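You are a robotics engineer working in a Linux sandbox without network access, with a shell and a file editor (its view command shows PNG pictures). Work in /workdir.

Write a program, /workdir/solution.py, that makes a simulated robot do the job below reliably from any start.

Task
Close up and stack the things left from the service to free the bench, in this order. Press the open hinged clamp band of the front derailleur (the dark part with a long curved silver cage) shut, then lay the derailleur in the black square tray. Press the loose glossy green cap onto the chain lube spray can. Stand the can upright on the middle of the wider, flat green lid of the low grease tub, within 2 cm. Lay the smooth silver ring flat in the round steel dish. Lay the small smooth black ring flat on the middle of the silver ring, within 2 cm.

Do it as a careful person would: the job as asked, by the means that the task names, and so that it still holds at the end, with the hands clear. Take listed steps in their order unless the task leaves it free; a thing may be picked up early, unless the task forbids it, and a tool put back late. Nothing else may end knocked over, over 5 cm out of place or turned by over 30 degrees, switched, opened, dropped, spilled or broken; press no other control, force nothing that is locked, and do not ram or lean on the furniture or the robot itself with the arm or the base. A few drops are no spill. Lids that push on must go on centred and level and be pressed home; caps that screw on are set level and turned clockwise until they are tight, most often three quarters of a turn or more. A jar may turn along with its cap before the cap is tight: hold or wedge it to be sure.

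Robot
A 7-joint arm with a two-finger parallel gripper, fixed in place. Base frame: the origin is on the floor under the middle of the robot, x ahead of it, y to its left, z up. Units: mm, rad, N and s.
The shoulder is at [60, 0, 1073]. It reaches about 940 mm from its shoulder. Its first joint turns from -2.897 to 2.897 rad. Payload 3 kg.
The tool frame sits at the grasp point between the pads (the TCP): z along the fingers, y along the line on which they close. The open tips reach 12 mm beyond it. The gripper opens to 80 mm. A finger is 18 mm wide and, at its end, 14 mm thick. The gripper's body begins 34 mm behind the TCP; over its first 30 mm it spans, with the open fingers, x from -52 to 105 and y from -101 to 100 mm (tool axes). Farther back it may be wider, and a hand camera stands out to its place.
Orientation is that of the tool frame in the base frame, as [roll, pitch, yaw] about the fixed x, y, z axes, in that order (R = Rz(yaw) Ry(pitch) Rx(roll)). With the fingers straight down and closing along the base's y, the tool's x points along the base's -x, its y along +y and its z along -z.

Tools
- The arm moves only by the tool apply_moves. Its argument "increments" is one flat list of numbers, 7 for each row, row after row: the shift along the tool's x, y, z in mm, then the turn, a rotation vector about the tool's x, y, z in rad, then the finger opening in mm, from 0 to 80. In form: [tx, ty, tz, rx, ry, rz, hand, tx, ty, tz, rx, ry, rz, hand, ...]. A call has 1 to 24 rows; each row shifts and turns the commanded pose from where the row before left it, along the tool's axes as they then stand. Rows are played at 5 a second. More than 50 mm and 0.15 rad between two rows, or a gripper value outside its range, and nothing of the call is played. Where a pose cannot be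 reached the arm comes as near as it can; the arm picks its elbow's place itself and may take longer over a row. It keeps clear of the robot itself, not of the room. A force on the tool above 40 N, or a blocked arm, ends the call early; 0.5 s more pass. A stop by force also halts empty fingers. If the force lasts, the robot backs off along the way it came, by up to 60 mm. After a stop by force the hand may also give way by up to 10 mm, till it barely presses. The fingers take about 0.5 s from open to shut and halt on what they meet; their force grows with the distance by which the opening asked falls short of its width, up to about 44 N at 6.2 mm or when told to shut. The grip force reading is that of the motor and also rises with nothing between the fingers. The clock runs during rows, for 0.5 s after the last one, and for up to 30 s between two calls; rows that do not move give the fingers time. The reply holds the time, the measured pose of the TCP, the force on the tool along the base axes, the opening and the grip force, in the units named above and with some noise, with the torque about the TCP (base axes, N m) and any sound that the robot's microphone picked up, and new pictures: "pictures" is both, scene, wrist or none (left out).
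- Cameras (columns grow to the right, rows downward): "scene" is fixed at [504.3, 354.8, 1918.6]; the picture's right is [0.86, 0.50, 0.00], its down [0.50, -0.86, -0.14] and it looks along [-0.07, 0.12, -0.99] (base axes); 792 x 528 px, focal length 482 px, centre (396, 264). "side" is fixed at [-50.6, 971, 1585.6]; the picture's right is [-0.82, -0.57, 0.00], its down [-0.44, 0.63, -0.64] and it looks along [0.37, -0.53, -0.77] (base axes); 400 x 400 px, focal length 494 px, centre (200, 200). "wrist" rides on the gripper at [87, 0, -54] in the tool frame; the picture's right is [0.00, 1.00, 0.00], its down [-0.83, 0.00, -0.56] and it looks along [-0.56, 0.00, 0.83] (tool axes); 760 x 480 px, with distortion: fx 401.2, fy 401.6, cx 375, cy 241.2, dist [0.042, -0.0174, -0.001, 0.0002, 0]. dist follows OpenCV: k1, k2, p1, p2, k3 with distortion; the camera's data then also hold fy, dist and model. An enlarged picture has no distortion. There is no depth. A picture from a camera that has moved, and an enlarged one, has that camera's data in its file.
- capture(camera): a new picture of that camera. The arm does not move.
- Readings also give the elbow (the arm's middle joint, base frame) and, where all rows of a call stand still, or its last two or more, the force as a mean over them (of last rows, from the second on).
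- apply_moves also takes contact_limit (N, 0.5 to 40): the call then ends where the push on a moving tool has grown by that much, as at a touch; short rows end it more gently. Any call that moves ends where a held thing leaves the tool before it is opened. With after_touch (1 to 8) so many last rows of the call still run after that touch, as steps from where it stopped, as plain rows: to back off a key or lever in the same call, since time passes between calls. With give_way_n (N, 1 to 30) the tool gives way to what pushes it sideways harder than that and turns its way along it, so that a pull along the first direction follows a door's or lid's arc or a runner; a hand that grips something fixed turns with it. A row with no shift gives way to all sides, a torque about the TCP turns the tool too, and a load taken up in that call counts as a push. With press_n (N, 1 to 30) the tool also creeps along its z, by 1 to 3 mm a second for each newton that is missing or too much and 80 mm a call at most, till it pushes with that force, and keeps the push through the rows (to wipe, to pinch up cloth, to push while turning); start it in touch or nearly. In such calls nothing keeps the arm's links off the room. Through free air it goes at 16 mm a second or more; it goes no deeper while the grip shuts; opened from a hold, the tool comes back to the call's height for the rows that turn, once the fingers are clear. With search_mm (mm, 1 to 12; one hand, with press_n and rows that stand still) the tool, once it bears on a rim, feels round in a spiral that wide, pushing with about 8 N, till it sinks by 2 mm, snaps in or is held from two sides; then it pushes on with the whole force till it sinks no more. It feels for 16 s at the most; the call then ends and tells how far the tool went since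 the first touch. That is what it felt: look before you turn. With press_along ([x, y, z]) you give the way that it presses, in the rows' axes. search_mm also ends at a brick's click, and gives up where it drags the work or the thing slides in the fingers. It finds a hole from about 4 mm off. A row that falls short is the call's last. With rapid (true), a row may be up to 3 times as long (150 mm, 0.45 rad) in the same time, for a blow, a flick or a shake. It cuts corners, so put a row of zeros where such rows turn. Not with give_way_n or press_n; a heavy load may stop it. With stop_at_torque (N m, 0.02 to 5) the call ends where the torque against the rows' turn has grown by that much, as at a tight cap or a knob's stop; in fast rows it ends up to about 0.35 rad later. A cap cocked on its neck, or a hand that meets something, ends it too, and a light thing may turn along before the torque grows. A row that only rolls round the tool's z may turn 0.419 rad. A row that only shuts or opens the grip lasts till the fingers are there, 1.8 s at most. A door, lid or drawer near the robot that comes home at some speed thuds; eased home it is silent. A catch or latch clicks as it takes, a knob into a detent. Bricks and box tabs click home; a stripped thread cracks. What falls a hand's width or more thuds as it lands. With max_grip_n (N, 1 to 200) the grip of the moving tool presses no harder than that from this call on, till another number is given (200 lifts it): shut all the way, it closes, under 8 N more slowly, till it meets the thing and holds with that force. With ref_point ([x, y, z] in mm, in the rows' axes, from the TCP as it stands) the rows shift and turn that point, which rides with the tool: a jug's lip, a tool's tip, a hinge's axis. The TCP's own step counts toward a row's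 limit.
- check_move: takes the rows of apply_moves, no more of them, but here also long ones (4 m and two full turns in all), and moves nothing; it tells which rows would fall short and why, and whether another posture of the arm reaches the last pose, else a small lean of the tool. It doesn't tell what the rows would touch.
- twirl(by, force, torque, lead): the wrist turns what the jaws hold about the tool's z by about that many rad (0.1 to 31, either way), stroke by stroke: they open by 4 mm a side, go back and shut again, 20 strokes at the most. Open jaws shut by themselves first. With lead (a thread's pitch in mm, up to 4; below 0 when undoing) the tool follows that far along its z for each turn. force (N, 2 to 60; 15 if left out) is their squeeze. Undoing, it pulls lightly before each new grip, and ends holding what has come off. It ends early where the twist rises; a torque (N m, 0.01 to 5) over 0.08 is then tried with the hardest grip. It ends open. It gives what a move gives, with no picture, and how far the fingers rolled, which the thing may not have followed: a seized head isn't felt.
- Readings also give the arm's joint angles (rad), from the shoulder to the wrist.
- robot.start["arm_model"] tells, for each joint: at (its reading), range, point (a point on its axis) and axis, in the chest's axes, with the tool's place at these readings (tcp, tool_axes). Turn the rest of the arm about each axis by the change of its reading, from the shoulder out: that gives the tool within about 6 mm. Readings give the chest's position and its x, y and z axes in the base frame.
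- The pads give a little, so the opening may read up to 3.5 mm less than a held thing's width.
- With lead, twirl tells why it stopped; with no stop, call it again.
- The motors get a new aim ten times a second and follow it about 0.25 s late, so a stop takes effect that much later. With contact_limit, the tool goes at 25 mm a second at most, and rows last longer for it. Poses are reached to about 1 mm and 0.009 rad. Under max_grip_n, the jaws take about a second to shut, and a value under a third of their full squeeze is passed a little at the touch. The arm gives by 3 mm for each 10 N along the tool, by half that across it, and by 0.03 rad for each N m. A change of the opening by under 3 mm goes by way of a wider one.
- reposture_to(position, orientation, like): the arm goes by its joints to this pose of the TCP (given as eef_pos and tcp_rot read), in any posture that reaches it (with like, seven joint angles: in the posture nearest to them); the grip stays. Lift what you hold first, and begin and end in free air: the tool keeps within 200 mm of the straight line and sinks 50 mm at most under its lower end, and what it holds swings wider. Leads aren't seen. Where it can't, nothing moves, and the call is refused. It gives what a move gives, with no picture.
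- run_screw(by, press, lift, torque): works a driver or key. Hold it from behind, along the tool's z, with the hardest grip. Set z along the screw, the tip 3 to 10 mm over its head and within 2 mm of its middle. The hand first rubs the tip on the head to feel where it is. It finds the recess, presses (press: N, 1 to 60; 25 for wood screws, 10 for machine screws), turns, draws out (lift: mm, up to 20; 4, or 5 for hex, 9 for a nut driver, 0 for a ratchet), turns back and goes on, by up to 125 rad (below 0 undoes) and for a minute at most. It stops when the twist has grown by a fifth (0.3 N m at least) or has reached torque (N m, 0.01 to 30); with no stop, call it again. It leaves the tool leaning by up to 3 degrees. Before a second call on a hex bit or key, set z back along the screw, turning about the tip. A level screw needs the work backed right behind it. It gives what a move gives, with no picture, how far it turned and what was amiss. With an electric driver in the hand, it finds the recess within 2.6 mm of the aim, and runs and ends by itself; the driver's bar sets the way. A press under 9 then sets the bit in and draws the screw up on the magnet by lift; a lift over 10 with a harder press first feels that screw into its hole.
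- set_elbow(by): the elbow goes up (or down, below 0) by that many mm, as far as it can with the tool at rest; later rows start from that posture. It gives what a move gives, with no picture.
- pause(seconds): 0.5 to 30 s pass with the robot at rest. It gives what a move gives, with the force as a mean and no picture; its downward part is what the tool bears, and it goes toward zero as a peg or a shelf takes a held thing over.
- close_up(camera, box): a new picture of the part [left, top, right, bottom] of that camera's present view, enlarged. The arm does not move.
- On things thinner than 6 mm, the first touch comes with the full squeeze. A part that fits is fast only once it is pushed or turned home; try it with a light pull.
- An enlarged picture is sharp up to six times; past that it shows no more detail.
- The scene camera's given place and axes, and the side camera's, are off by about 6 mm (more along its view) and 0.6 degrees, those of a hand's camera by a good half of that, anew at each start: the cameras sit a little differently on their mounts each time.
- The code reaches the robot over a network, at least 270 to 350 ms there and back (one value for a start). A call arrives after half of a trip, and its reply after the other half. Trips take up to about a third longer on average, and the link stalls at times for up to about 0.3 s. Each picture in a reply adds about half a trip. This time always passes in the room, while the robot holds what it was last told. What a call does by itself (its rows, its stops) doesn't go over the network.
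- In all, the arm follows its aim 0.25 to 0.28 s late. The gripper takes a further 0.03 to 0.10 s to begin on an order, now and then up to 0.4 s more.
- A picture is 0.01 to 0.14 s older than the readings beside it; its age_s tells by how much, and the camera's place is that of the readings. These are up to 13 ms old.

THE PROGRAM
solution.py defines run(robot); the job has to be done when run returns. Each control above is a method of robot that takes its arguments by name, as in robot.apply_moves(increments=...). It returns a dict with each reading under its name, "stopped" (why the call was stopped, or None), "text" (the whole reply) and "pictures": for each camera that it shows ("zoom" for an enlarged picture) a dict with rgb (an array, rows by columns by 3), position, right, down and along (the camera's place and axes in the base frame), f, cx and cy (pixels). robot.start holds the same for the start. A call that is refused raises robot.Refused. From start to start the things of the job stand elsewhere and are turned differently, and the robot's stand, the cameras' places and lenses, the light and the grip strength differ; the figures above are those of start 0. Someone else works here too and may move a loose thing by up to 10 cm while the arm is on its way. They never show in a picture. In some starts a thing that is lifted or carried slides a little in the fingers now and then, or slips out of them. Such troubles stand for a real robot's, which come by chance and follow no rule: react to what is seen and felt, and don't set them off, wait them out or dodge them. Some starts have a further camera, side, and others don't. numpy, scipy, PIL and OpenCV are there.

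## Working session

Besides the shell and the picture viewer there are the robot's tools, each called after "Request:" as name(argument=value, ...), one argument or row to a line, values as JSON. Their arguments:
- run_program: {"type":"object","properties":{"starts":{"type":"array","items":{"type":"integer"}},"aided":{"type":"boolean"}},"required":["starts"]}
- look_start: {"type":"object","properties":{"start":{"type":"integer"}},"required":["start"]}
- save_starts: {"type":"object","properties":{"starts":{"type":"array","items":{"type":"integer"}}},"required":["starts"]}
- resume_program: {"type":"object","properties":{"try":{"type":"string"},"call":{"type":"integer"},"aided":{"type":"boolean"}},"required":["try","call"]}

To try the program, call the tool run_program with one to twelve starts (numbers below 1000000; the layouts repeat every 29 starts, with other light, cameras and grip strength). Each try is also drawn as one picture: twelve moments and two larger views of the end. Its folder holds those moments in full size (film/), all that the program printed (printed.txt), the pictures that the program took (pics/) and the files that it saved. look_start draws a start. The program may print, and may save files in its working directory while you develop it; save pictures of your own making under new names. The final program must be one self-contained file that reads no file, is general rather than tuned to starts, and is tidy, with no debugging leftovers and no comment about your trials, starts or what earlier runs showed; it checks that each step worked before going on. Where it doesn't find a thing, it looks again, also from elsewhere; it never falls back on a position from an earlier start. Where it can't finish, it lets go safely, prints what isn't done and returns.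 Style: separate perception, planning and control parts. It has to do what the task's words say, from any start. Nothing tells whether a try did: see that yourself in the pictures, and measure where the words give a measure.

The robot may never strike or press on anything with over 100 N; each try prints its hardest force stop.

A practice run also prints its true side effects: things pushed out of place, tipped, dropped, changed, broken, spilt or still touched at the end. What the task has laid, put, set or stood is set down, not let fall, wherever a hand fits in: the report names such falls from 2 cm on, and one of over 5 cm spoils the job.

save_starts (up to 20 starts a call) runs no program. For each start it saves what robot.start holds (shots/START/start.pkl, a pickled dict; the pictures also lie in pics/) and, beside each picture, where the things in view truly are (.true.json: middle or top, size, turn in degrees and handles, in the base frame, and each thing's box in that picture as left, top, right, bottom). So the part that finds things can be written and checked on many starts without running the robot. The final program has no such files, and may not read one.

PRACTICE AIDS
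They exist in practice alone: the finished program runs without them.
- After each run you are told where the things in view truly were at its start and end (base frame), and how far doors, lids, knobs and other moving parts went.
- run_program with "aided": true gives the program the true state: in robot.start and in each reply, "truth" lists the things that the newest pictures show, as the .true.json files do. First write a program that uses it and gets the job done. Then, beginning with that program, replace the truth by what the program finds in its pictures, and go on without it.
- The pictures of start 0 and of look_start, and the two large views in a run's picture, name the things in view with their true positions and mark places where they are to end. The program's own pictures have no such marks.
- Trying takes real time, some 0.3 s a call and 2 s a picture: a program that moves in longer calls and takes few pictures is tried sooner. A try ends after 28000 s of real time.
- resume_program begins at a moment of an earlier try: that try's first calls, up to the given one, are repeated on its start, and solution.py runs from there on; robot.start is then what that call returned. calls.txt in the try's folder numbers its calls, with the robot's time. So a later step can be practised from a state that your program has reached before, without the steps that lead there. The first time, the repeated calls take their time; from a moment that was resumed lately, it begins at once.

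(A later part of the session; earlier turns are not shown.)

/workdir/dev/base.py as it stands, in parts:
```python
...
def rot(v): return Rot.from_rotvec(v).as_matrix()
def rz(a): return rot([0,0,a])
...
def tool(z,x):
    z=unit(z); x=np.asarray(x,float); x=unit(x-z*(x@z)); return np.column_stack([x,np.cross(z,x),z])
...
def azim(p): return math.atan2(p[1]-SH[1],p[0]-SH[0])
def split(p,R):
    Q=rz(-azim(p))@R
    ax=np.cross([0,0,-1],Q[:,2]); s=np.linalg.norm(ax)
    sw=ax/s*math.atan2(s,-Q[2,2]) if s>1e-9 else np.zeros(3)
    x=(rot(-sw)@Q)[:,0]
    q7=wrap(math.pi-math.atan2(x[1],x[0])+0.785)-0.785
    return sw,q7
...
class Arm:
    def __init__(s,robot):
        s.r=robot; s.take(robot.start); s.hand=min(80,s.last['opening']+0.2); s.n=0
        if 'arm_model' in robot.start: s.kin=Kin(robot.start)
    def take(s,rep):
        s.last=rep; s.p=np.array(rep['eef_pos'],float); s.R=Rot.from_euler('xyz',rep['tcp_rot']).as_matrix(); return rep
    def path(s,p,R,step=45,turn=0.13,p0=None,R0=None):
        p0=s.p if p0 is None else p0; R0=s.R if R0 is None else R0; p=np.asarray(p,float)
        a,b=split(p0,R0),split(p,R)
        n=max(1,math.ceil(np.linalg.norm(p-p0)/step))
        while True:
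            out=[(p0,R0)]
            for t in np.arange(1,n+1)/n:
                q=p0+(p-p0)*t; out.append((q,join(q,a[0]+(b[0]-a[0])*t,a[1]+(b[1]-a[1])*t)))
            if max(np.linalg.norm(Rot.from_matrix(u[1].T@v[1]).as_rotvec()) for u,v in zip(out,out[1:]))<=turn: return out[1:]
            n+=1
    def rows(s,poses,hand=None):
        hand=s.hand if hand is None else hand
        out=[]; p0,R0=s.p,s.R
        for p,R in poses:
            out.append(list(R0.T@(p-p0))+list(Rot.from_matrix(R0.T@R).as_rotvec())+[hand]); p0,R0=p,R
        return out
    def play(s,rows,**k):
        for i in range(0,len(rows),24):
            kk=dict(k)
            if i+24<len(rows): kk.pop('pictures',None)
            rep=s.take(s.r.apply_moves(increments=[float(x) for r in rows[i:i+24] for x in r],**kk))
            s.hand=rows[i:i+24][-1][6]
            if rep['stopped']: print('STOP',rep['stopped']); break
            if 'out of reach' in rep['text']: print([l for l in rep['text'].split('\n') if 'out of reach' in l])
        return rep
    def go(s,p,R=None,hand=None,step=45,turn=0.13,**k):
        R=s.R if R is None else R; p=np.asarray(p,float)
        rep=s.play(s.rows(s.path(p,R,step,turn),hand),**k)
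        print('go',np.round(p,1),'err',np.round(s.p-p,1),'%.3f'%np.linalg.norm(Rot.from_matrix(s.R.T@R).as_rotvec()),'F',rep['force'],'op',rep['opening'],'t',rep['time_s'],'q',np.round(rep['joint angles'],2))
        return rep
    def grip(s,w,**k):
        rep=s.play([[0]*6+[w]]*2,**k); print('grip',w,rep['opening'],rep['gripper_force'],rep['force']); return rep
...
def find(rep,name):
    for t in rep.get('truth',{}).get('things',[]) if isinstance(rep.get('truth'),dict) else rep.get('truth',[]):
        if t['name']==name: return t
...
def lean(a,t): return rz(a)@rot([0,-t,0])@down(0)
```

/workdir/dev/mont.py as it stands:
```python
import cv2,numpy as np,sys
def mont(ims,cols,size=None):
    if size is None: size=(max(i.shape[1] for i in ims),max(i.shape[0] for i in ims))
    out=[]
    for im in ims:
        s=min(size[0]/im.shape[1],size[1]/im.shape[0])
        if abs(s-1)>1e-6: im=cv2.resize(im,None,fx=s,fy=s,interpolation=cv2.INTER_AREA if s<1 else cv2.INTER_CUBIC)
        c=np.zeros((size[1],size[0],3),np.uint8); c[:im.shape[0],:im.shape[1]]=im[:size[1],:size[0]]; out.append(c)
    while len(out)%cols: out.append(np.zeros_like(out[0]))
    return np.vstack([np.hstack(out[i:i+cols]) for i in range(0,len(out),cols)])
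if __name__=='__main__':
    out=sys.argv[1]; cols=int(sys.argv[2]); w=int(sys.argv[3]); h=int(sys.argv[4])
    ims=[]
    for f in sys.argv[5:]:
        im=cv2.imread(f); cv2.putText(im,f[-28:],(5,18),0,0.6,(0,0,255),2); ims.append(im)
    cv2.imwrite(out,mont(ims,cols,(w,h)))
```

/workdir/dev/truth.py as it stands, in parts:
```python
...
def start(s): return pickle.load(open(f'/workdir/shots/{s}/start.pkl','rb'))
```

View /workdir/view/m1.png

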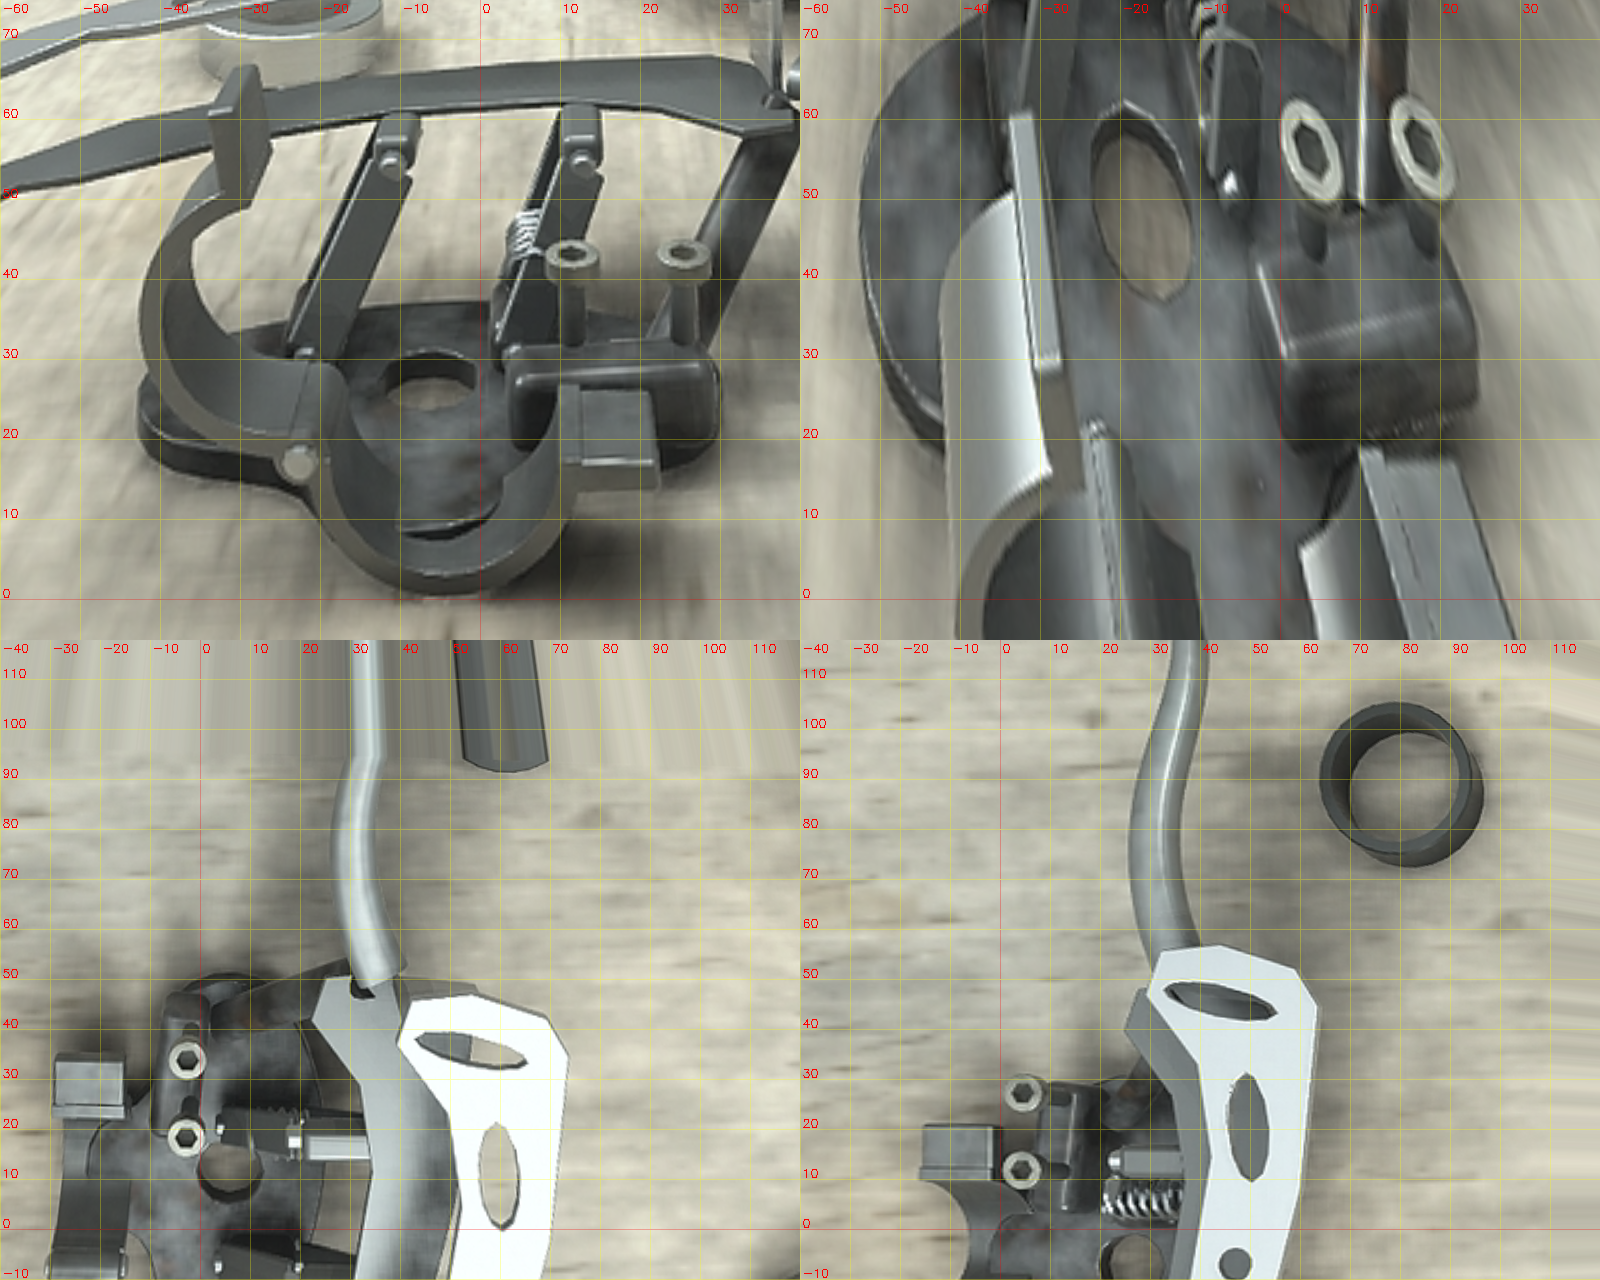

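```bash
cd /workdir; python3 - <<'E'
s=open('dev/base.py').read()
s=s.replace("s.r=robot; s.take(robot.start); s.hand","s.r=robot; s.take(robot.start); s.cp,s.cR=s.p,s.R; s.hand")
s=s.replace("p0=s.p if p0 is None else p0; R0=s.R if R0 is None else R0; p=np","p0=s.cp if p0 is None else p0; R0=s.cR if R0 is None else R0; p=np")
s=s.replace("out=[]; p0,R0=s.p,s.R","out=[]; p0,R0=s.cp,s.cR")
s=s.replace("""            if rep['stopped']: print('STOP',rep['stopped']); break
""","""            for r in rows[i:i+24]: s.cp=s.cp+s.cR@r[:3]; s.cR=s.cR@rot(r[3:6])
            if rep['stopped']: print('STOP',rep['text']); s.cp,s.cR=s.p,s.R; break
""")
s=s.replace("R=s.R if R is None else R; p=np.asarray(p,float)\n        rep","R=s.cR if R is None else R; p=np.asarray(p,float)\n        rep")
open('dev/base.py','w').write(s)
E
cat > dev/e3.py <<'E'
def run(robot):
    a=Arm(robot)
    Z=759.6
    t=find(robot.start,'front derailleur'); Rd=rz(math.radians(t['yaw'])); od=np.r_[t['centre'][:2],Z]
    D=lambda *p: od+Rd@np.array(p,float)
    R=tool([0,0,-1],Rd[:,1])
    a.go(D(-27,-60,200),R,hand=0)
    for i in range(3):
        a.play([[0]*7]); print(a.p-a.cp,Rot.from_matrix(a.cR.T@a.R).as_rotvec())
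    a.go(D(-27,-60,100)); a.go(D(-27,-60,62),step=15)
    def st():
        r=a.r.close_up(camera='wrist',box=[180,230,580,480]); b=find(r,'derailleur clamp band'); d=find(r,'front derailleur'); print(b and b['now'],d and (d['centre'],d['yaw'],d['tilt']))
    for y in (-44,-36,-28,-20,-10,0):
        a.go(D(-27,y,62),step=4); st()
    a.go(D(-27,2,62),step=4)
    a.go(D(-27,2,42),step=2,contact_limit=6); st()
    print(Rd.T@(a.p-od))
    a.go(a.p-[0,0,5],step=1,contact_limit=6); st()
    print(Rd.T@(a.p-od))
    a.go(D(-27,0,120),step=15); st()
E
cat dev/base.py dev/e3.py > solution.py
```

```text
(no output)
```

Request:
run_program(
  starts=[0],
  aided=true,
)

```text
start 0: the program ran to its end; ended at 30 s after 25 calls; force stops 0; side effects: none; picture: runs/006_start0/film.png
truly, at the start (base frame, mm): derailleur clamp band middle [569.0, 411.0, 798.0], turned to 100.0 degrees (shut 0.0, open 100.0); front derailleur middle [525.0, 406.0, 778.0], turned 134.0 degrees; gear tray top [728.0, 289.0, 763.0], turned 64.0 degrees; chain lube can middle [312.0, 670.0, 841.0], turned 77.0 degrees; grease tub lid middle [237.0, 746.0, 802.0], turned -45.0 degrees; headset cup middle [462.0, 552.0, 766.0], turned 40.0 degrees; parts dish top [295.0, 491.0, 774.0], turned 46.0 degrees; headset spacer middle [405.0, 384.0, 765.0], turned 177.0 degrees; steel parts dish middle [295.0, 491.0, 781.0], turned 46.0 degrees; lid middle [156.0, 636.0, 783.0], turned -45.0 degrees
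truly, at the end (base frame, mm): derailleur clamp band middle [549.0, 392.0, 789.0], turned to 8.6 degrees (shut 0.0, open 100.0); front derailleur middle [529.0, 409.0, 778.0], turned 136.0 degrees; gear tray top [728.0, 289.0, 763.0], turned 64.0 degrees; chain lube can middle [312.0, 670.0, 841.0], turned 77.0 degrees; grease tub lid middle [237.0, 746.0, 802.0], turned -45.0 degrees; headset cup middle [462.0, 552.0, 766.0], turned 40.0 degrees; parts dish top [295.0, 491.0, 774.0], turned 46.0 degrees; headset spacer middle [405.0, 384.0, 765.0], turned 177.0 degrees; derailleur cage middle [515.0, 443.0, 802.0], slid to -0.0 (shut 0.0, open 12.0); derailleur cable arm middle [449.0, 373.0, 798.0], turned to -0.0 degrees (shut 0.0, open 25.0); 16-tooth sprocket middle [629.0, 544.0, 761.0], turned -45.0 degrees; gear tray middle [728.0, 289.0, 777.0], turned 64.0 degrees; worn brake pad middle [543.0, 624.0, 765.0], turned -55.0 degrees; steel parts dish middle [295.0, 491.0, 781.0], turned 46.0 degrees; jockey wheel middle [794.0, 288.0, 767.0], turned -176.0 degrees; new brake pad middle [586.0, 665.0, 765.0], turned -46.0 degrees
truly, parts that move: derailleur clamp band turns from 0 (shut) to 100 (open) degrees: 100 at the start, 8.6 to 100 on the way, 8.6 at the end; derailleur cage slides from 0 (shut) to 12 (open) mm: -0 at the start, -0 to -0 on the way, -0 at the end; derailleur cable arm turns from 0 (shut) to 25 (open) degrees: -0 at the start, -0 to -0 on the way, -0 at the end
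 0.003 F [-0.5, 0.1, -0.1] op 0.0 t 8.1 q [ 0.87  0.67 -0.21  1.68  0.18  0.81 -0.2 ]
go [586.9 428.3 821.6] err [-0.  -0.3 -2.3] 0.004 F [-0.3, 0.3, 0.5] op 0.0 t 9.6 q [ 0.86  0.74 -0.19  1.67  0.19  0.75 -0.2 ]
go [575.4 417.1 821.6] err [-0.4 -0.  -0.2] 0.003 F [0.1, -0.1, 0.8] op 0.0 t 11.5 q [ 0.86  0.69 -0.2   1.75  0.19  0.72 -0.2 ]
98.3 ([524.0, 406.0, 778.0], 134.0, 0)
go [569.7 411.6 821.6] err [0.3 0.6 1.5] 0.003 F [1.9, 0.4, 2.5] op 0.0 t 13.3 q [ 0.86  0.67 -0.2   1.78  0.18  0.71 -0.2 ]
87.2 ([524.0, 406.0, 778.0], 133.0, 0)
go [563.9 406.  821.6] err [-0.2  0.4  2. ] 0.003 F [-0.5, -0.2, 5.6] op 0.0 t 15.3 q [ 0.86  0.65 -0.2   1.82  0.18  0.69 -0.21]
73.1 ([524.0, 406.0, 778.0], 133.0, 0)
go [558.1 400.5 821.6] err [-0.5  0.   0.3] 0.004 F [-1.9, 0.3, 3.1] op 0.0 t 17.1 q [ 0.87  0.63 -0.2   1.86  0.18  0.67 -0.21]
58.3 ([524.0, 406.0, 778.0], 133.0, 0)
go [550.9 393.5 821.6] err [ 0.3  0.9 -0.7] 0.004 F [-0.6, 0.6, 0.0] op 0.0 t 19.1 q [ 0.87  0.61 -0.2   1.9   0.18  0.65 -0.21]
49.8 ([524.0, 406.0, 778.0], 133.0, 0)
go [543.8 386.6 821.6] err [-0.8  0.4 -0.3] 0.004 F [0.4, 0.1, -0.9] op 0.0 t 21.2 q [ 0.87  0.59 -0.2   1.94  0.18  0.63 -0.21]
40.2 ([524.0, 406.0, 778.0], 133.0, 0)
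go [542.3 385.2 821.6] err [ 0.6  0.3 -0.2] 0.003 F [-0.2, -0.2, -0.1] op 0.0 t 22.8 q [ 0.87  0.58 -0.2   1.95  0.18  0.63 -0.21]
STOP time_s: 24.9
eef_pos: [541.9, 385.0, 813.0]
tcp_rot: [-3.14, -0.004, -2.374]
force: [0.2, -0.6, 1.2]
torque: [-0.01, 0.0, 0.0]
opening: 0.0
gripper_force: 34.3
joint angles: [0.864, 0.599, -0.192, 1.948, 0.185, 0.614, -0.215]
elbow: [228.3, 173.5, 1289.2]
joints allow a turn about the tool's z of: [2.793, -4.189]
chest position: [0.0, 0.0, 1073.0]
chest axes: [[1.0, 0.0, 0.0], [0.0, 1.0, 0.0], [0.0, 0.0, 1.0]]
stopped in row 6: the force on the tool changed by as much as was asked; the commanded pose now lies on the row's line, as far along as the tool got
go [542.3 385.2 801.6] err [-0.4 -0.2 11.4] 0.004 F [0.2, -0.6, 1.2] op 0.0 t 24.9 q [ 0.86  0.6  -0.19  1.95  0.18  0.61 -0.22]
14.4 ([528.0, 409.0, 778.0], 135.0, 0)
[-26.84586227   2.43098315  53.4       ]
go [541.9 385.  808. ] err [0.8 0.2 1.3] 0.000 F [0.2, -0.4, 0.8] op 0.0 t 27.4 q [ 0.86  0.61 -0.19  1.94  0.19  0.61 -0.22]
8.7 ([529.0, 409.0, 778.0], 136.0, 0)
[-27.257721     1.71657964  49.7       ]
go [543.8 386.6 879.6] err [-0.7  0.5  0.3] 0.000 F [-0.3, -1.0, 0.0] op 0.0 t 29.8 q [ 0.88  0.47 -0.21  1.95  0.14  0.74 -0.18]
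8.6 ([529.0, 409.0, 778.0], 136.0, 0)
```

```bash
cd /workdir; r=$(ls -d runs/* | tail -1); cat $r/printed.txt; python3 dev/mont.py view/m1.png 3 500 320 $r/pics/*zoom.png
```

```text
go [586.9 428.3 959.6] err [ 2.5  1.  -2.4] 0.005 F [0.0, -1.0, -0.1] op 0.0 t 3.3 q [ 0.87  0.53 -0.22  1.63  0.13  1.   -0.16]
[ 1.38383598  0.44267238 -2.7       ] [0.00159212 0.00300028 0.00034983]
[ 1.38383598  0.44267238 -2.6       ] [0.00159212 0.00300028 0.00034983]
[ 1.38383598  0.44267238 -2.6       ] [0.00159212 0.00300028 0.00034983]
go [586.9 428.3 859.6] err [ 1.3 -1.6 -0.7] 0.003 F [-0.5, 0.1, -0.1] op 0.0 t 8.1 q [ 0.87  0.67 -0.21  1.68  0.18  0.81 -0.2 ]
go [586.9 428.3 821.6] err [-0.  -0.3 -2.3] 0.004 F [-0.3, 0.3, 0.5] op 0.0 t 9.6 q [ 0.86  0.74 -0.19  1.67  0.19  0.75 -0.2 ]
go [575.4 417.1 821.6] err [-0.4 -0.  -0.2] 0.003 F [0.1, -0.1, 0.8] op 0.0 t 11.5 q [ 0.86  0.69 -0.2   1.75  0.19  0.72 -0.2 ]
98.3 ([524.0, 406.0, 778.0], 134.0, 0)
go [569.7 411.6 821.6] err [0.3 0.6 1.5] 0.003 F [1.9, 0.4, 2.5] op 0.0 t 13.3 q [ 0.86  0.67 -0.2   1.78  0.18  0.71 -0.2 ]
87.2 ([524.0, 406.0, 778.0], 133.0, 0)
go [563.9 406.  821.6] err [-0.2  0.4  2. ] 0.003 F [-0.5, -0.2, 5.6] op 0.0 t 15.3 q [ 0.86  0.65 -0.2   1.82  0.18  0.69 -0.21]
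73.1 ([524.0, 406.0, 778.0], 133.0, 0)
go [558.1 400.5 821.6] err [-0.5  0.   0.3] 0.004 F [-1.9, 0.3, 3.1] op 0.0 t 17.1 q [ 0.87  0.63 -0.2   1.86  0.18  0.67 -0.21]
58.3 ([524.0, 406.0, 778.0], 133.0, 0)
go [550.9 393.5 821.6] err [ 0.3  0.9 -0.7] 0.004 F [-0.6, 0.6, 0.0] op 0.0 t 19.1 q [ 0.87  0.61 -0.2   1.9   0.18  0.65 -0.21]
49.8 ([524.0, 406.0, 778.0], 133.0, 0)
go [543.8 386.6 821.6] err [-0.8  0.4 -0.3] 0.004 F [0.4, 0.1, -0.9] op 0.0 t 21.2 q [ 0.87  0.59 -0.2   1.94  0.18  0.63 -0.21]
40.2 ([524.0, 406.0, 778.0], 133.0, 0)
go [542.3 385.2 821.6] err [ 0.6  0.3 -0.2] 0.003 F [-0.2, -0.2, -0.1] op 0.0 t 22.8 q [ 0.87  0.58 -0.2   1.95  0.18  0.63 -0.21]
STOP time_s: 24.9
eef_pos: [541.9, 385.0, 813.0]
tcp_rot: [-3.14, -0.004, -2.374]
force: [0.2, -0.6, 1.2]
torque: [-0.01, 0.0, 0.0]
opening: 0.0
gripper_force: 34.3
joint angles: [0.864, 0.599, -0.192, 1.948, 0.185, 0.614, -0.215]
elbow: [228.3, 173.5, 1289.2]
joints allow a turn about the tool's z of: [2.793, -4.189]
chest position: [0.0, 0.0, 1073.0]
chest axes: [[1.0, 0.0, 0.0], [0.0, 1.0, 0.0], [0.0, 0.0, 1.0]]
stopped in row 6: the force on the tool changed by as much as was asked; the commanded pose now lies on the row's line, as far along as the tool got
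go [542.3 385.2 801.6] err [-0.4 -0.2 11.4] 0.004 F [0.2, -0.6, 1.2] op 0.0 t 24.9 q [ 0.86  0.6  -0.19  1.95  0.18  0.61 -0.22]
14.4 ([528.0, 409.0, 778.0], 135.0, 0)
[-26.84586227   2.43098315  53.4       ]
go [541.9 385.  808. ] err [0.8 0.2 1.3] 0.000 F [0.2, -0.4, 0.8] op 0.0 t 27.4 q [ 0.86  0.61 -0.19  1.94  0.19  0.61 -0.22]
8.7 ([529.0, 409.0, 778.0], 136.0, 0)
[-27.257721     1.71657964  49.7       ]
go [543.8 386.6 879.6] err [-0.7  0.5  0.3] 0.000 F [-0.3, -1.0, 0.0] op 0.0 t 29.8 q [ 0.88  0.47 -0.21  1.95  0.14  0.74 -0.18]
8.6 ([529.0, 409.0, 778.0], 136.0, 0)
```

View /workdir/view/m1.png

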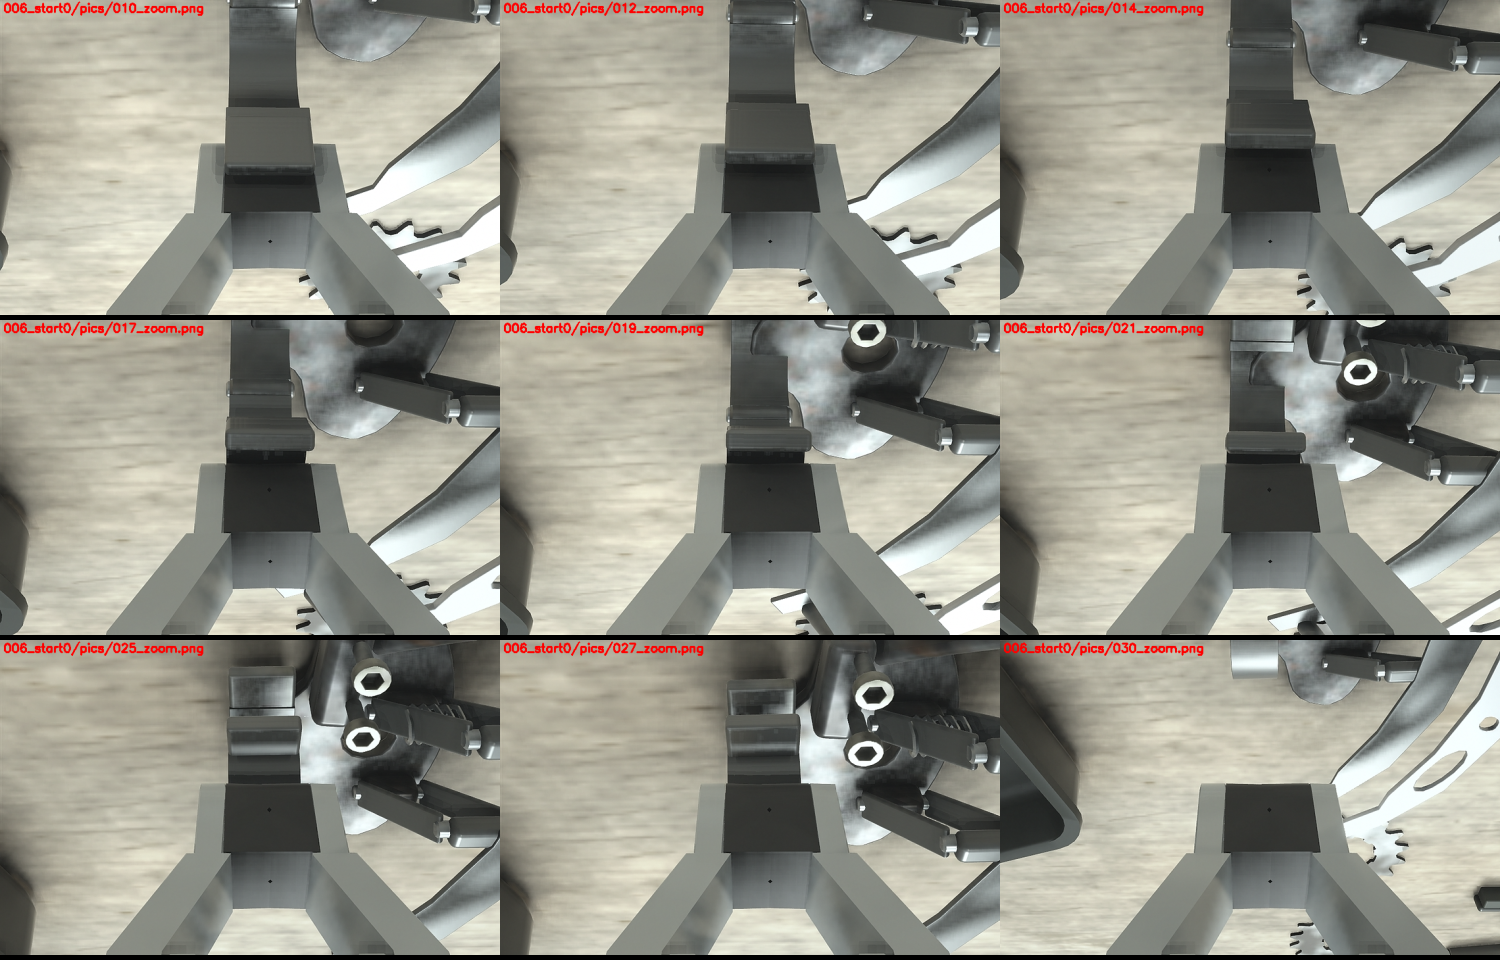

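```bash
cd /workdir; cat >> dev/base.py <<'E'
def fine(a,p,R=None,tol=0.4,n=3,**k):
    R=a.cR if R is None else R; p=np.asarray(p,float)
    a.cp,a.cR=a.p,a.R
    a.play(a.rows(a.path(p,R,k.pop('step',30)),k.pop('hand',None))+[[0]*6+[a.hand]]*0,**k)
    e=[(p-a.p).round(1)]
    for i in range(n):
        if np.linalg.norm(p-a.p)<tol and np.linalg.norm(Rot.from_matrix(a.R.T@R).as_rotvec())<0.004: break
        a.cp,a.cR=a.p,a.R
        a.play(a.rows([(p,R)])+[[0]*6+[a.hand]]); e.append((p-a.p).round(1))
    a.cp,a.cR=p,R
    print('fine',*e,Rot.from_matrix(a.R.T@R).as_rotvec().round(3))
def touch(a,d,lim,step=2):
    p0=a.p.copy(); n=math.ceil(d/step)
    r=a.take(a.r.apply_moves(increments=[float(x) for x in (list(a.cR.T@[0,0,-d/n])+[0,0,0,a.hand])*n],contact_limit=lim))
    a.cp=a.p.copy()
    print('touch',(a.p-p0).round(1),'z',a.p[2],'F',r['force'],'T',r['torque'],'op',r['opening'],r['stopped'],[l for l in r['text'].split('\n') if 'sound' in l or 'hear' in l]); return r
def weigh(a):
    r=a.take(a.r.pause(seconds=1.5)); print('weigh',r['force'],r['torque'],r['opening'],r['gripper_force']); return r
E
cat > dev/e4.py <<'E'
def run(robot):
    a=Arm(robot)
    Z=759.6
    T={t['name']:t for t in robot.start['truth']}
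    def st(*names):
        r=a.r.capture(camera='wrist')
        for t in r['truth']:
            T[t['name']]=t
            if t['name'] in names: print('   ',t['name'],t.get('centre'),t.get('yaw'),t.get('tilt'),t.get('now'))
    def frame():
        t=T['front derailleur']; Rd=rz(math.radians(t['yaw'])); od=np.r_[t['centre'][:2],Z]
        return Rd,(lambda *p: od+Rd@np.array(p,float))
    Rd,D=frame()
    R=tool([0,0,-1],Rd[:,1])
    a.go(D(-27,-55,200),R,hand=0)
    a.go(D(-27,-55,100)); fine(a,D(-27,-50,66.5),R)
    P=np.array([-22.7,17]); poses=[]
    for f in np.radians(np.arange(100,39,-5)):
        E=P+39*np.array([math.cos(f),math.sin(f)])+4*np.array([-math.sin(f),math.cos(f)])
        poses.append((D(-27,E[0]-9,E[1]+12.5),R))
    for f in np.radians(np.arange(5,36,5)):
        E=P+np.array([[math.cos(f),math.sin(f)],[-math.sin(f),math.cos(f)]])@[11,28.5]
        poses.append((D(-27,E[0]+9,E[1]+12.5),R))
    a.play(a.rows(poses),contact_limit=15); st('front derailleur','derailleur clamp band')
    a.go(D(-27,6,56),step=5); a.go(D(-27,-4.7,56),step=5)
    touch(a,16,10,1); weigh(a); st('front derailleur','derailleur clamp band')
    a.go(D(-27,-30,150)); st('front derailleur','derailleur clamp band')
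    Rd,D=frame(); R=tool([0,0,-1],Rd[:,1])
    a.go(D(-27,-14,70),R,hand=26); fine(a,D(-27,-14,48),R); weigh(a)
    touch(a,24,6); a.grip(0); st('front derailleur','derailleur clamp band')
    a.go(a.cp+[0,0,70],step=10); weigh(a); st('front derailleur','derailleur clamp band')
    t=T['gear tray']; Rt=rz(math.radians(t['yaw'])); ot=np.r_[t['top'][:2],Z]
    a.go(ot+Rt@[-27,10,100],tool([0,0,-1],Rt[:,1]),step=25); st('front derailleur','derailleur clamp band','jockey wheel')
    a.go(a.cp-[0,0,55],step=15); touch(a,24,4); weigh(a); a.grip(26); a.go(a.cp+[0,0,100],step=15); st('front derailleur','derailleur clamp band','jockey wheel')
    # cap
    c=np.array(T['lid']['centre']); R=lean(azim(c)+math.pi,0)
    a.go([a.cp[0],a.cp[1],1000]); a.go([c[0],c[1],1000],R,hand=80); a.go([c[0],c[1],850]); fine(a,[c[0],c[1],825],R); weigh(a)
    touch(a,38,6); a.grip(0); st('lid')
    a.go([c[0],c[1],990],step=20); weigh(a); st('lid')
    c=np.array(T['chain lube can']['centre'])
    a.go([c[0],c[1],990],step=20); st('lid','chain lube can'); fine(a,[c[0],c[1],955],R); st('lid','chain lube can')
    touch(a,48,5); weigh(a); st('lid','chain lube can')
    r=touch(a,20,15,1); weigh(a); st('lid','chain lube can'); print(r['text'])
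    r=touch(a,10,15,1); weigh(a); st('lid','chain lube can'); print(r['text'])
    a.go(a.cp+[0,0,30],step=3); weigh(a); st('lid','chain lube can')
E
cat dev/base.py dev/e4.py > solution.py
```

```text
(no output)
```

Request:
run_program(
  starts=[0],
  aided=true,
)

```text
start 0: the program crashed; ended at 47 s after 27 calls; force stops 0; side effects: front mech is still touched; mech clamp is still touched; picture: runs/007_start0/film.png
truly, at the start (base frame, mm): derailleur clamp band middle [569.0, 411.0, 798.0], turned to 100.0 degrees (shut 0.0, open 100.0); front derailleur middle [525.0, 406.0, 778.0], turned 134.0 degrees; gear tray top [728.0, 289.0, 763.0], turned 64.0 degrees; chain lube can middle [312.0, 670.0, 841.0], turned 77.0 degrees; grease tub lid middle [237.0, 746.0, 802.0], turned -45.0 degrees; headset cup middle [462.0, 552.0, 766.0], turned 40.0 degrees; parts dish top [295.0, 491.0, 774.0], turned 46.0 degrees; headset spacer middle [405.0, 384.0, 765.0], turned 177.0 degrees; steel parts dish middle [295.0, 491.0, 781.0], turned 46.0 degrees; lid middle [156.0, 636.0, 783.0], turned -45.0 degrees
truly, at the end (base frame, mm): derailleur clamp band middle [544.0, 388.0, 855.0], turned to 0.1 degrees (shut 0.0, open 100.0); front derailleur middle [524.0, 408.0, 848.0], turned 135.0 degrees; gear tray top [728.0, 289.0, 763.0], turned 64.0 degrees; chain lube can middle [312.0, 670.0, 841.0], turned 77.0 degrees; grease tub lid middle [237.0, 746.0, 802.0], turned -45.0 degrees; headset cup middle [462.0, 552.0, 766.0], turned 40.0 degrees; parts dish top [295.0, 491.0, 774.0], turned 46.0 degrees; headset spacer middle [405.0, 384.0, 765.0], turned 177.0 degrees; derailleur cage middle [511.0, 442.0, 872.0],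 slid to -0.0 (shut 0.0, open 12.0); derailleur cable arm middle [444.0, 371.0, 867.0], turned to -0.0 degrees (shut 0.0, open 25.0); 16-tooth sprocket middle [629.0, 544.0, 761.0], turned -45.0 degrees; gear tray middle [728.0, 289.0, 777.0], turned 64.0 degrees; worn brake pad middle [543.0, 624.0, 765.0], turned -55.0 degrees; 18-tooth sprocket middle [689.0, 619.0, 761.0], turned -25.0 degrees; new brake pad middle [586.0, 665.0, 765.0], turned -46.0 degrees; jockey wheel middle [794.0, 288.0, 767.0], turned -176.0 degrees
truly, parts that move: derailleur clamp band turns from 0 (shut) to 100 (open) degrees: 100 at the start, -0 to 100 on the way, 0.1 at the end; derailleur cage slides from 0 (shut) to 12 (open) mm: -0 at the start, -0 to -0 on the way, -0 at the end; derailleur cable arm turns from 0 (shut) to 25 (open) degrees: -0 at the start, -0 to -0 on the way, -0 at the end
 0.5 -2.5] 0.002 F [0.3, -0.2, -0.2] op 0.0 t 5.0 q [ 0.87  0.66 -0.22  1.7   0.18  0.8  -0.19]
fine [-0.4  0.5 -1. ] [ 0.2 -0.3  0.3] [ 1.   0.3 -0.6] [-0.8 -0.2  0.1] [-0.002  0.002 -0.   ]
    derailleur clamp band [545.0, 388.0, 788.0] None None 6.8
    front derailleur [525.0, 407.0, 778.0] 134.0 0 None
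go [539.4 382.4 815.6] err [0.6 0.1 0.9] 0.003 F [-0.8, -0.3, -0.1] op 0.0 t 17.2 q [ 0.87  0.58 -0.2   1.96  0.19  0.61 -0.22]
go [547.1 389.8 815.6] err [1.3 0.4 0.7] 0.003 F [-0.2, 1.1, 0.2] op 0.0 t 18.6 q [ 0.86  0.61 -0.19  1.92  0.18  0.63 -0.21]
touch [-0.5 -0.1 -9.4] z 806.9 F [-0.9, -0.5, 1.1] T [-0.02, 0.01, 0.0] op 0.0 stopped in row 15: the force on the tool changed by as much as was asked; the commanded pose now lies on the row's line, as far along as the tool got []
weigh [-0.1, -0.3, 0.3] [-0.04, 0.03, -0.02] 0.0 34.1
    derailleur clamp band [546.0, 388.0, 786.0] None None -0.0
    front derailleur [526.0, 408.0, 778.0] 135.0 0 None
go [565.3 407.4 909.6] err [0.7 1.1 0.5] 0.004 F [-0.9, 0.1, 0.1] op 0.0 t 27.2 q [ 0.87  0.5  -0.21  1.81  0.13  0.84 -0.17]
    derailleur clamp band [546.0, 388.0, 786.0] None None -0.0
    front derailleur [526.0, 408.0, 778.0] 135.0 0 None
go [555.  398.8 829.6] err [-0.7 -0.5  1.7] 0.002 F [0.1, -0.2, 0.2] op 26.1 t 29.1 q [ 0.84  0.6  -0.17  1.88  0.15  0.67 -0.2 ]
fine [-1.1  0.6 -0.3] [-0.1 -0.5  1.1] [ 0.9  0.1 -0.2] [-0.1 -0.4 -0.2] [-0.002 -0.002  0.   ]
weigh [-0.4, -1.0, -0.1] [0.02, 0.01, -0.06] 26.1 0.0
touch [  0.7   1.1 -25.2] z 782.7 F [-0.1, -0.9, -0.1] T [0.02, 0.03, -0.03] op 26.1 None []
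grip 0 15.5 43.6 [-1.1, 0.0, 0.2]
    derailleur clamp band [545.0, 389.0, 786.0] None None 0.1
    front derailleur [526.0, 408.0, 778.0] 135.0 0 None
go [555.7 400.4 852.7] err [-1.  -0.5 -0.5] 0.006 F [-0.3, 0.5, -1.7] op 15.5 t 43.6 q [ 0.85  0.56 -0.18  1.88  0.16  0.71 -0.21]
weigh [0.6, -1.3, -1.4] [-0.02, -0.04, -0.03] 15.5 44.2
    derailleur clamp band [544.0, 388.0, 855.0] None None 0.1
    front derailleur [524.0, 408.0, 848.0] 135.0 0 None
Traceback (most recent call last):
  File "solution.py", line 147, in run
    t=T['gear tray']; Rt=rz(math.radians(t['yaw'])); ot=np.r_[t['top'][:2],Z]
                                                              ~^^^^^^^
KeyError: 'top'
```

```bash
cd /workdir; r=$(ls -d runs/* | tail -1); cat $r/printed.txt | grep -v -e '^chest' -e '^elbow' -e '^joint' | cut -c1-170; python3 dev/mont.py view/m1.png 4 450 285 $(ls $r/pics/*wrist.png | tail -n +2)
```

```text
go [583.3 424.8 959.6] err [ 1.6  0.9 -2.3] 0.004 F [-0.7, -0.8, 0.6] op 0.0 t 3.2 q [ 0.88  0.51 -0.23  1.66  0.13  0.98 -0.17]
go [583.3 424.8 859.6] err [ 0.4  0.5 -2.5] 0.002 F [0.3, -0.2, -0.2] op 0.0 t 5.0 q [ 0.87  0.66 -0.22  1.7   0.18  0.8  -0.19]
fine [-0.4  0.5 -1. ] [ 0.2 -0.3  0.3] [ 1.   0.3 -0.6] [-0.8 -0.2  0.1] [-0.002  0.002 -0.   ]
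    derailleur clamp band [545.0, 388.0, 788.0] None None 6.8
    front derailleur [525.0, 407.0, 778.0] 134.0 0 None
go [539.4 382.4 815.6] err [0.6 0.1 0.9] 0.003 F [-0.8, -0.3, -0.1] op 0.0 t 17.2 q [ 0.87  0.58 -0.2   1.96  0.19  0.61 -0.22]
go [547.1 389.8 815.6] err [1.3 0.4 0.7] 0.003 F [-0.2, 1.1, 0.2] op 0.0 t 18.6 q [ 0.86  0.61 -0.19  1.92  0.18  0.63 -0.21]
touch [-0.5 -0.1 -9.4] z 806.9 F [-0.9, -0.5, 1.1] T [-0.02, 0.01, 0.0] op 0.0 stopped in row 15: the force on the tool changed by as much as was asked; the commanded pos
weigh [-0.1, -0.3, 0.3] [-0.04, 0.03, -0.02] 0.0 34.1
    derailleur clamp band [546.0, 388.0, 786.0] None None -0.0
    front derailleur [526.0, 408.0, 778.0] 135.0 0 None
go [565.3 407.4 909.6] err [0.7 1.1 0.5] 0.004 F [-0.9, 0.1, 0.1] op 0.0 t 27.2 q [ 0.87  0.5  -0.21  1.81  0.13  0.84 -0.17]
    derailleur clamp band [546.0, 388.0, 786.0] None None -0.0
    front derailleur [526.0, 408.0, 778.0] 135.0 0 None
go [555.  398.8 829.6] err [-0.7 -0.5  1.7] 0.002 F [0.1, -0.2, 0.2] op 26.1 t 29.1 q [ 0.84  0.6  -0.17  1.88  0.15  0.67 -0.2 ]
fine [-1.1  0.6 -0.3] [-0.1 -0.5  1.1] [ 0.9  0.1 -0.2] [-0.1 -0.4 -0.2] [-0.002 -0.002  0.   ]
weigh [-0.4, -1.0, -0.1] [0.02, 0.01, -0.06] 26.1 0.0
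touch [  0.7   1.1 -25.2] z 782.7 F [-0.1, -0.9, -0.1] T [0.02, 0.03, -0.03] op 26.1 None []
grip 0 15.5 43.6 [-1.1, 0.0, 0.2]
    derailleur clamp band [545.0, 389.0, 786.0] None None 0.1
    front derailleur [526.0, 408.0, 778.0] 135.0 0 None
go [555.7 400.4 852.7] err [-1.  -0.5 -0.5] 0.006 F [-0.3, 0.5, -1.7] op 15.5 t 43.6 q [ 0.85  0.56 -0.18  1.88  0.16  0.71 -0.21]
weigh [0.6, -1.3, -1.4] [-0.02, -0.04, -0.03] 15.5 44.2
    derailleur clamp band [544.0, 388.0, 855.0] None None 0.1
    front derailleur [524.0, 408.0, 848.0] 135.0 0 None
Traceback (most recent call last):
  File "solution.py", line 147, in run
    t=T['gear tray']; Rt=rz(math.radians(t['yaw'])); ot=np.r_[t['top'][:2],Z]
                                                              ~^^^^^^^
KeyError: 'top'
```

View /workdir/view/m1.png

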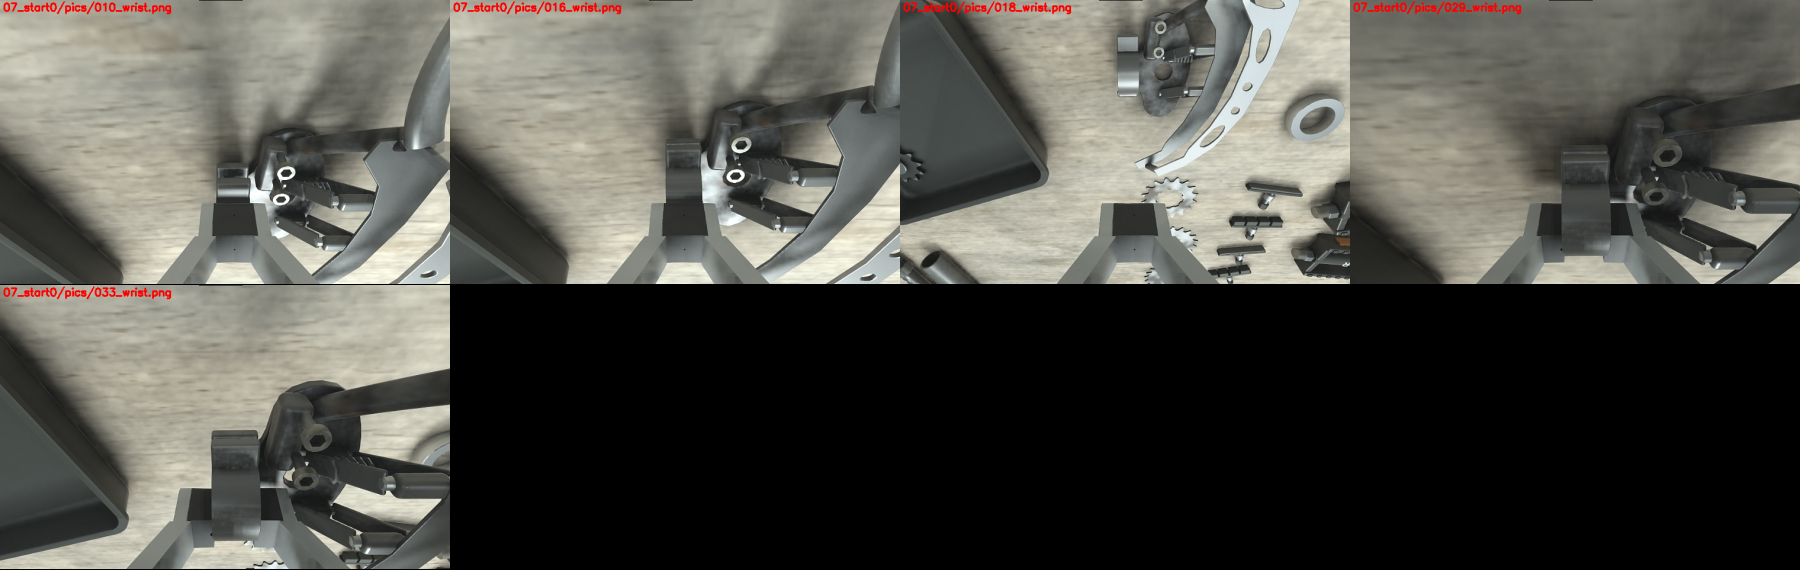

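```bash
cd /workdir; sed -i "s/ot=np.r_\[t\['top'\]\[:2\],Z\]/ot=np.r_[t.get('top',t.get('centre'))[:2],Z]/" dev/e4.py; cat dev/base.py dev/e4.py > solution.py
```

```text
(no output)
```

Request:
run_program(
  starts=[0],
  aided=true,
)

```text
start 0: the program ran to its end; ended at 123 s after 68 calls; force stops 0; side effects: lubricant can/cap is still touched; picture: runs/008_start0/film.png
truly, at the start (base frame, mm): derailleur clamp band middle [569.0, 411.0, 798.0], turned to 100.0 degrees (shut 0.0, open 100.0); front derailleur middle [525.0, 406.0, 778.0], turned 134.0 degrees; gear tray top [728.0, 289.0, 763.0], turned 64.0 degrees; chain lube can middle [312.0, 670.0, 841.0], turned 77.0 degrees; grease tub lid middle [237.0, 746.0, 802.0], turned -45.0 degrees; headset cup middle [462.0, 552.0, 766.0], turned 40.0 degrees; parts dish top [295.0, 491.0, 774.0], turned 46.0 degrees; headset spacer middle [405.0, 384.0, 765.0], turned 177.0 degrees; steel parts dish middle [295.0, 491.0, 781.0], turned 46.0 degrees; lid middle [156.0, 636.0, 783.0], turned -45.0 degrees
truly, at the end (base frame, mm): derailleur clamp band middle [693.0, 275.0, 790.0], turned to 0.3 degrees (shut 0.0, open 100.0); front derailleur middle [705.0, 300.0, 782.0], turned 65.0 degrees; gear tray top [728.0, 289.0, 763.0], turned 64.0 degrees; chain lube can middle [312.0, 669.0, 870.0], turned 77.0 degrees; grease tub lid middle [237.0, 746.0, 802.0], turned -45.0 degrees; headset cup middle [462.0, 552.0, 766.0], turned 40.0 degrees; parts dish top [295.0, 491.0, 774.0], turned 46.0 degrees; headset spacer middle [405.0, 384.0, 765.0], turned 177.0 degrees; lid middle [312.0, 670.0, 942.0], turned -44.0 degrees; grease tub middle [237.0, 746.0, 782.0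], turned -45.0 degrees; left pedal middle [460.0, 714.0, 772.0], turned -33.0 degrees; steel parts dish middle [295.0, 491.0, 781.0], turned 46.0 degrees; left pedal spindle middle [506.0, 684.0, 772.0], turned to -0.0 degrees (shut 0.0, open 360.0); tyre lever middle [344.0, 856.0, 764.0], turned 39.0 degrees; tyre lever middle [322.0, 886.0, 764.0], turned 46.0 degrees; worn brake pad middle [543.0, 624.0, 765.0], turned -55.0 degrees
truly, parts that move: derailleur clamp band turns from 0 (shut) to 100 (open) degrees: 100 at the start, -0 to 100 on the way, 0.3 at the end; derailleur cage slides from 0 (shut) to 12 (open) mm: -0 at the start, -0 to -0 on the way, -0 at the end; derailleur cable arm turns from 0 (shut) to 25 (open) degrees: -0 at the start, -0 to -0 on the way, -0 at the end; kickstand foot slides from 0 (shut) to 40 (open) mm: 0 at the start, 0 to 0 on the way, 0 at the end; bell lever turns from 0 (shut) to 20 (open) degrees: -0 at the start, -0 to -0 on the way, -0 at the end; left pedal spindle turns from 0 (shut) to 360 (open) degrees: -0 at the start, -0 to -0 on the way, -0 at the end
ed in row 22: the force on the tool changed by as much as was asked; the commanded pose now lies on the row's line, as far along as the tool got []
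weigh [-1.0, -0.1, 0.1] [0.0, -0.03, 0.03] 64.7 43.5
    chain lube can [312.0, 670.0, 841.0] 77.0 0 None
    lid [312.0, 670.0, 914.0] -45.0 0 None
touch [ 0.4 -0.1 -1.2] z 916.7 F [0.1, 0.1, -0.6] T [-0.02, -0.01, 0.0] op 64.7 stopped in row 9: the force on the tool changed by as much as was asked; the commanded pose now lies on the row's line, as far along as the tool got ['heard: snap']
weigh [0.0, -1.1, -1.6] [-0.06, -0.02, 0.0] 64.7 43.8
    chain lube can [312.0, 670.0, 841.0] 77.0 0 None
    lid [312.0, 670.0, 913.0] -45.0 0 None
time_s: 108.6
eef_pos: [312.6, 669.9, 916.7]
tcp_rot: [-3.14, 0.003, -1.722]
force: [0.1, 0.1, -0.6]
torque: [-0.02, -0.01, 0.0]
opening: 64.7
gripper_force: 44.6
joint angles: [1.229, 0.675, -0.023, 1.484, 0.017, 0.979, -0.218]
elbow: [152.7, 249.5, 1267.4]
joints allow a turn about the tool's z of: [2.618, -3.84]
chest position: [0.0, 0.0, 1073.0]
chest axes: [[1.0, 0.0, 0.0], [0.0, 1.0, 0.0], [0.0, 0.0, 1.0]]
heard: snap
stopped in row 9: the force on the tool changed by as much as was asked; the commanded pose now lies on the row's line, as far along as the tool got
touch [0.  0.1 0. ] z 916.7 F [-0.6, -0.5, 1.2] T [-0.06, -0.04, 0.0] op 64.6 stopped in row 10: the force on the tool changed by as much as was asked; the commanded pose now lies on the row's line, as far along as the tool got []
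weigh [-0.4, -1.1, 0.9] [-0.01, -0.07, -0.03] 64.6 43.4
    chain lube can [312.0, 670.0, 841.0] 77.0 0 None
    lid [312.0, 670.0, 913.0] -44.0 0 None
time_s: 114.4
eef_pos: [312.7, 670.1, 916.7]
tcp_rot: [-3.14, 0.003, -1.722]
force: [-0.6, -0.5, 1.2]
torque: [-0.06, -0.04, 0.0]
opening: 64.6
gripper_force: 44.0
joint angles: [1.227, 0.677, -0.021, 1.482, 0.014, 0.979, -0.216]
elbow: [152.7, 249.5, 1267.4]
joints allow a turn about the tool's z of: [2.618, -3.84]
chest position: [0.0, 0.0, 1073.0]
chest axes: [[1.0, 0.0, 0.0], [0.0, 1.0, 0.0], [0.0, 0.0, 1.0]]
stopped in row 10: the force on the tool changed by as much as was asked; the commanded pose now lies on the row's line, as far along as the tool got
go [312.7 670.1 946.7] err [-0.5 -0.4 -0.6] 0.003 F [0.3, -0.4, -2.8] op 64.6 t 120.2 q [ 1.22  0.64 -0.02  1.47  0.01  1.03 -0.22]
weigh [-0.1, -0.6, -2.5] [0.0, 0.01, 0.02] 64.6 43.6
    chain lube can [312.0, 669.0, 870.0] 77.0 0 None
    lid [312.0, 670.0, 942.0] -44.0 0 None
```

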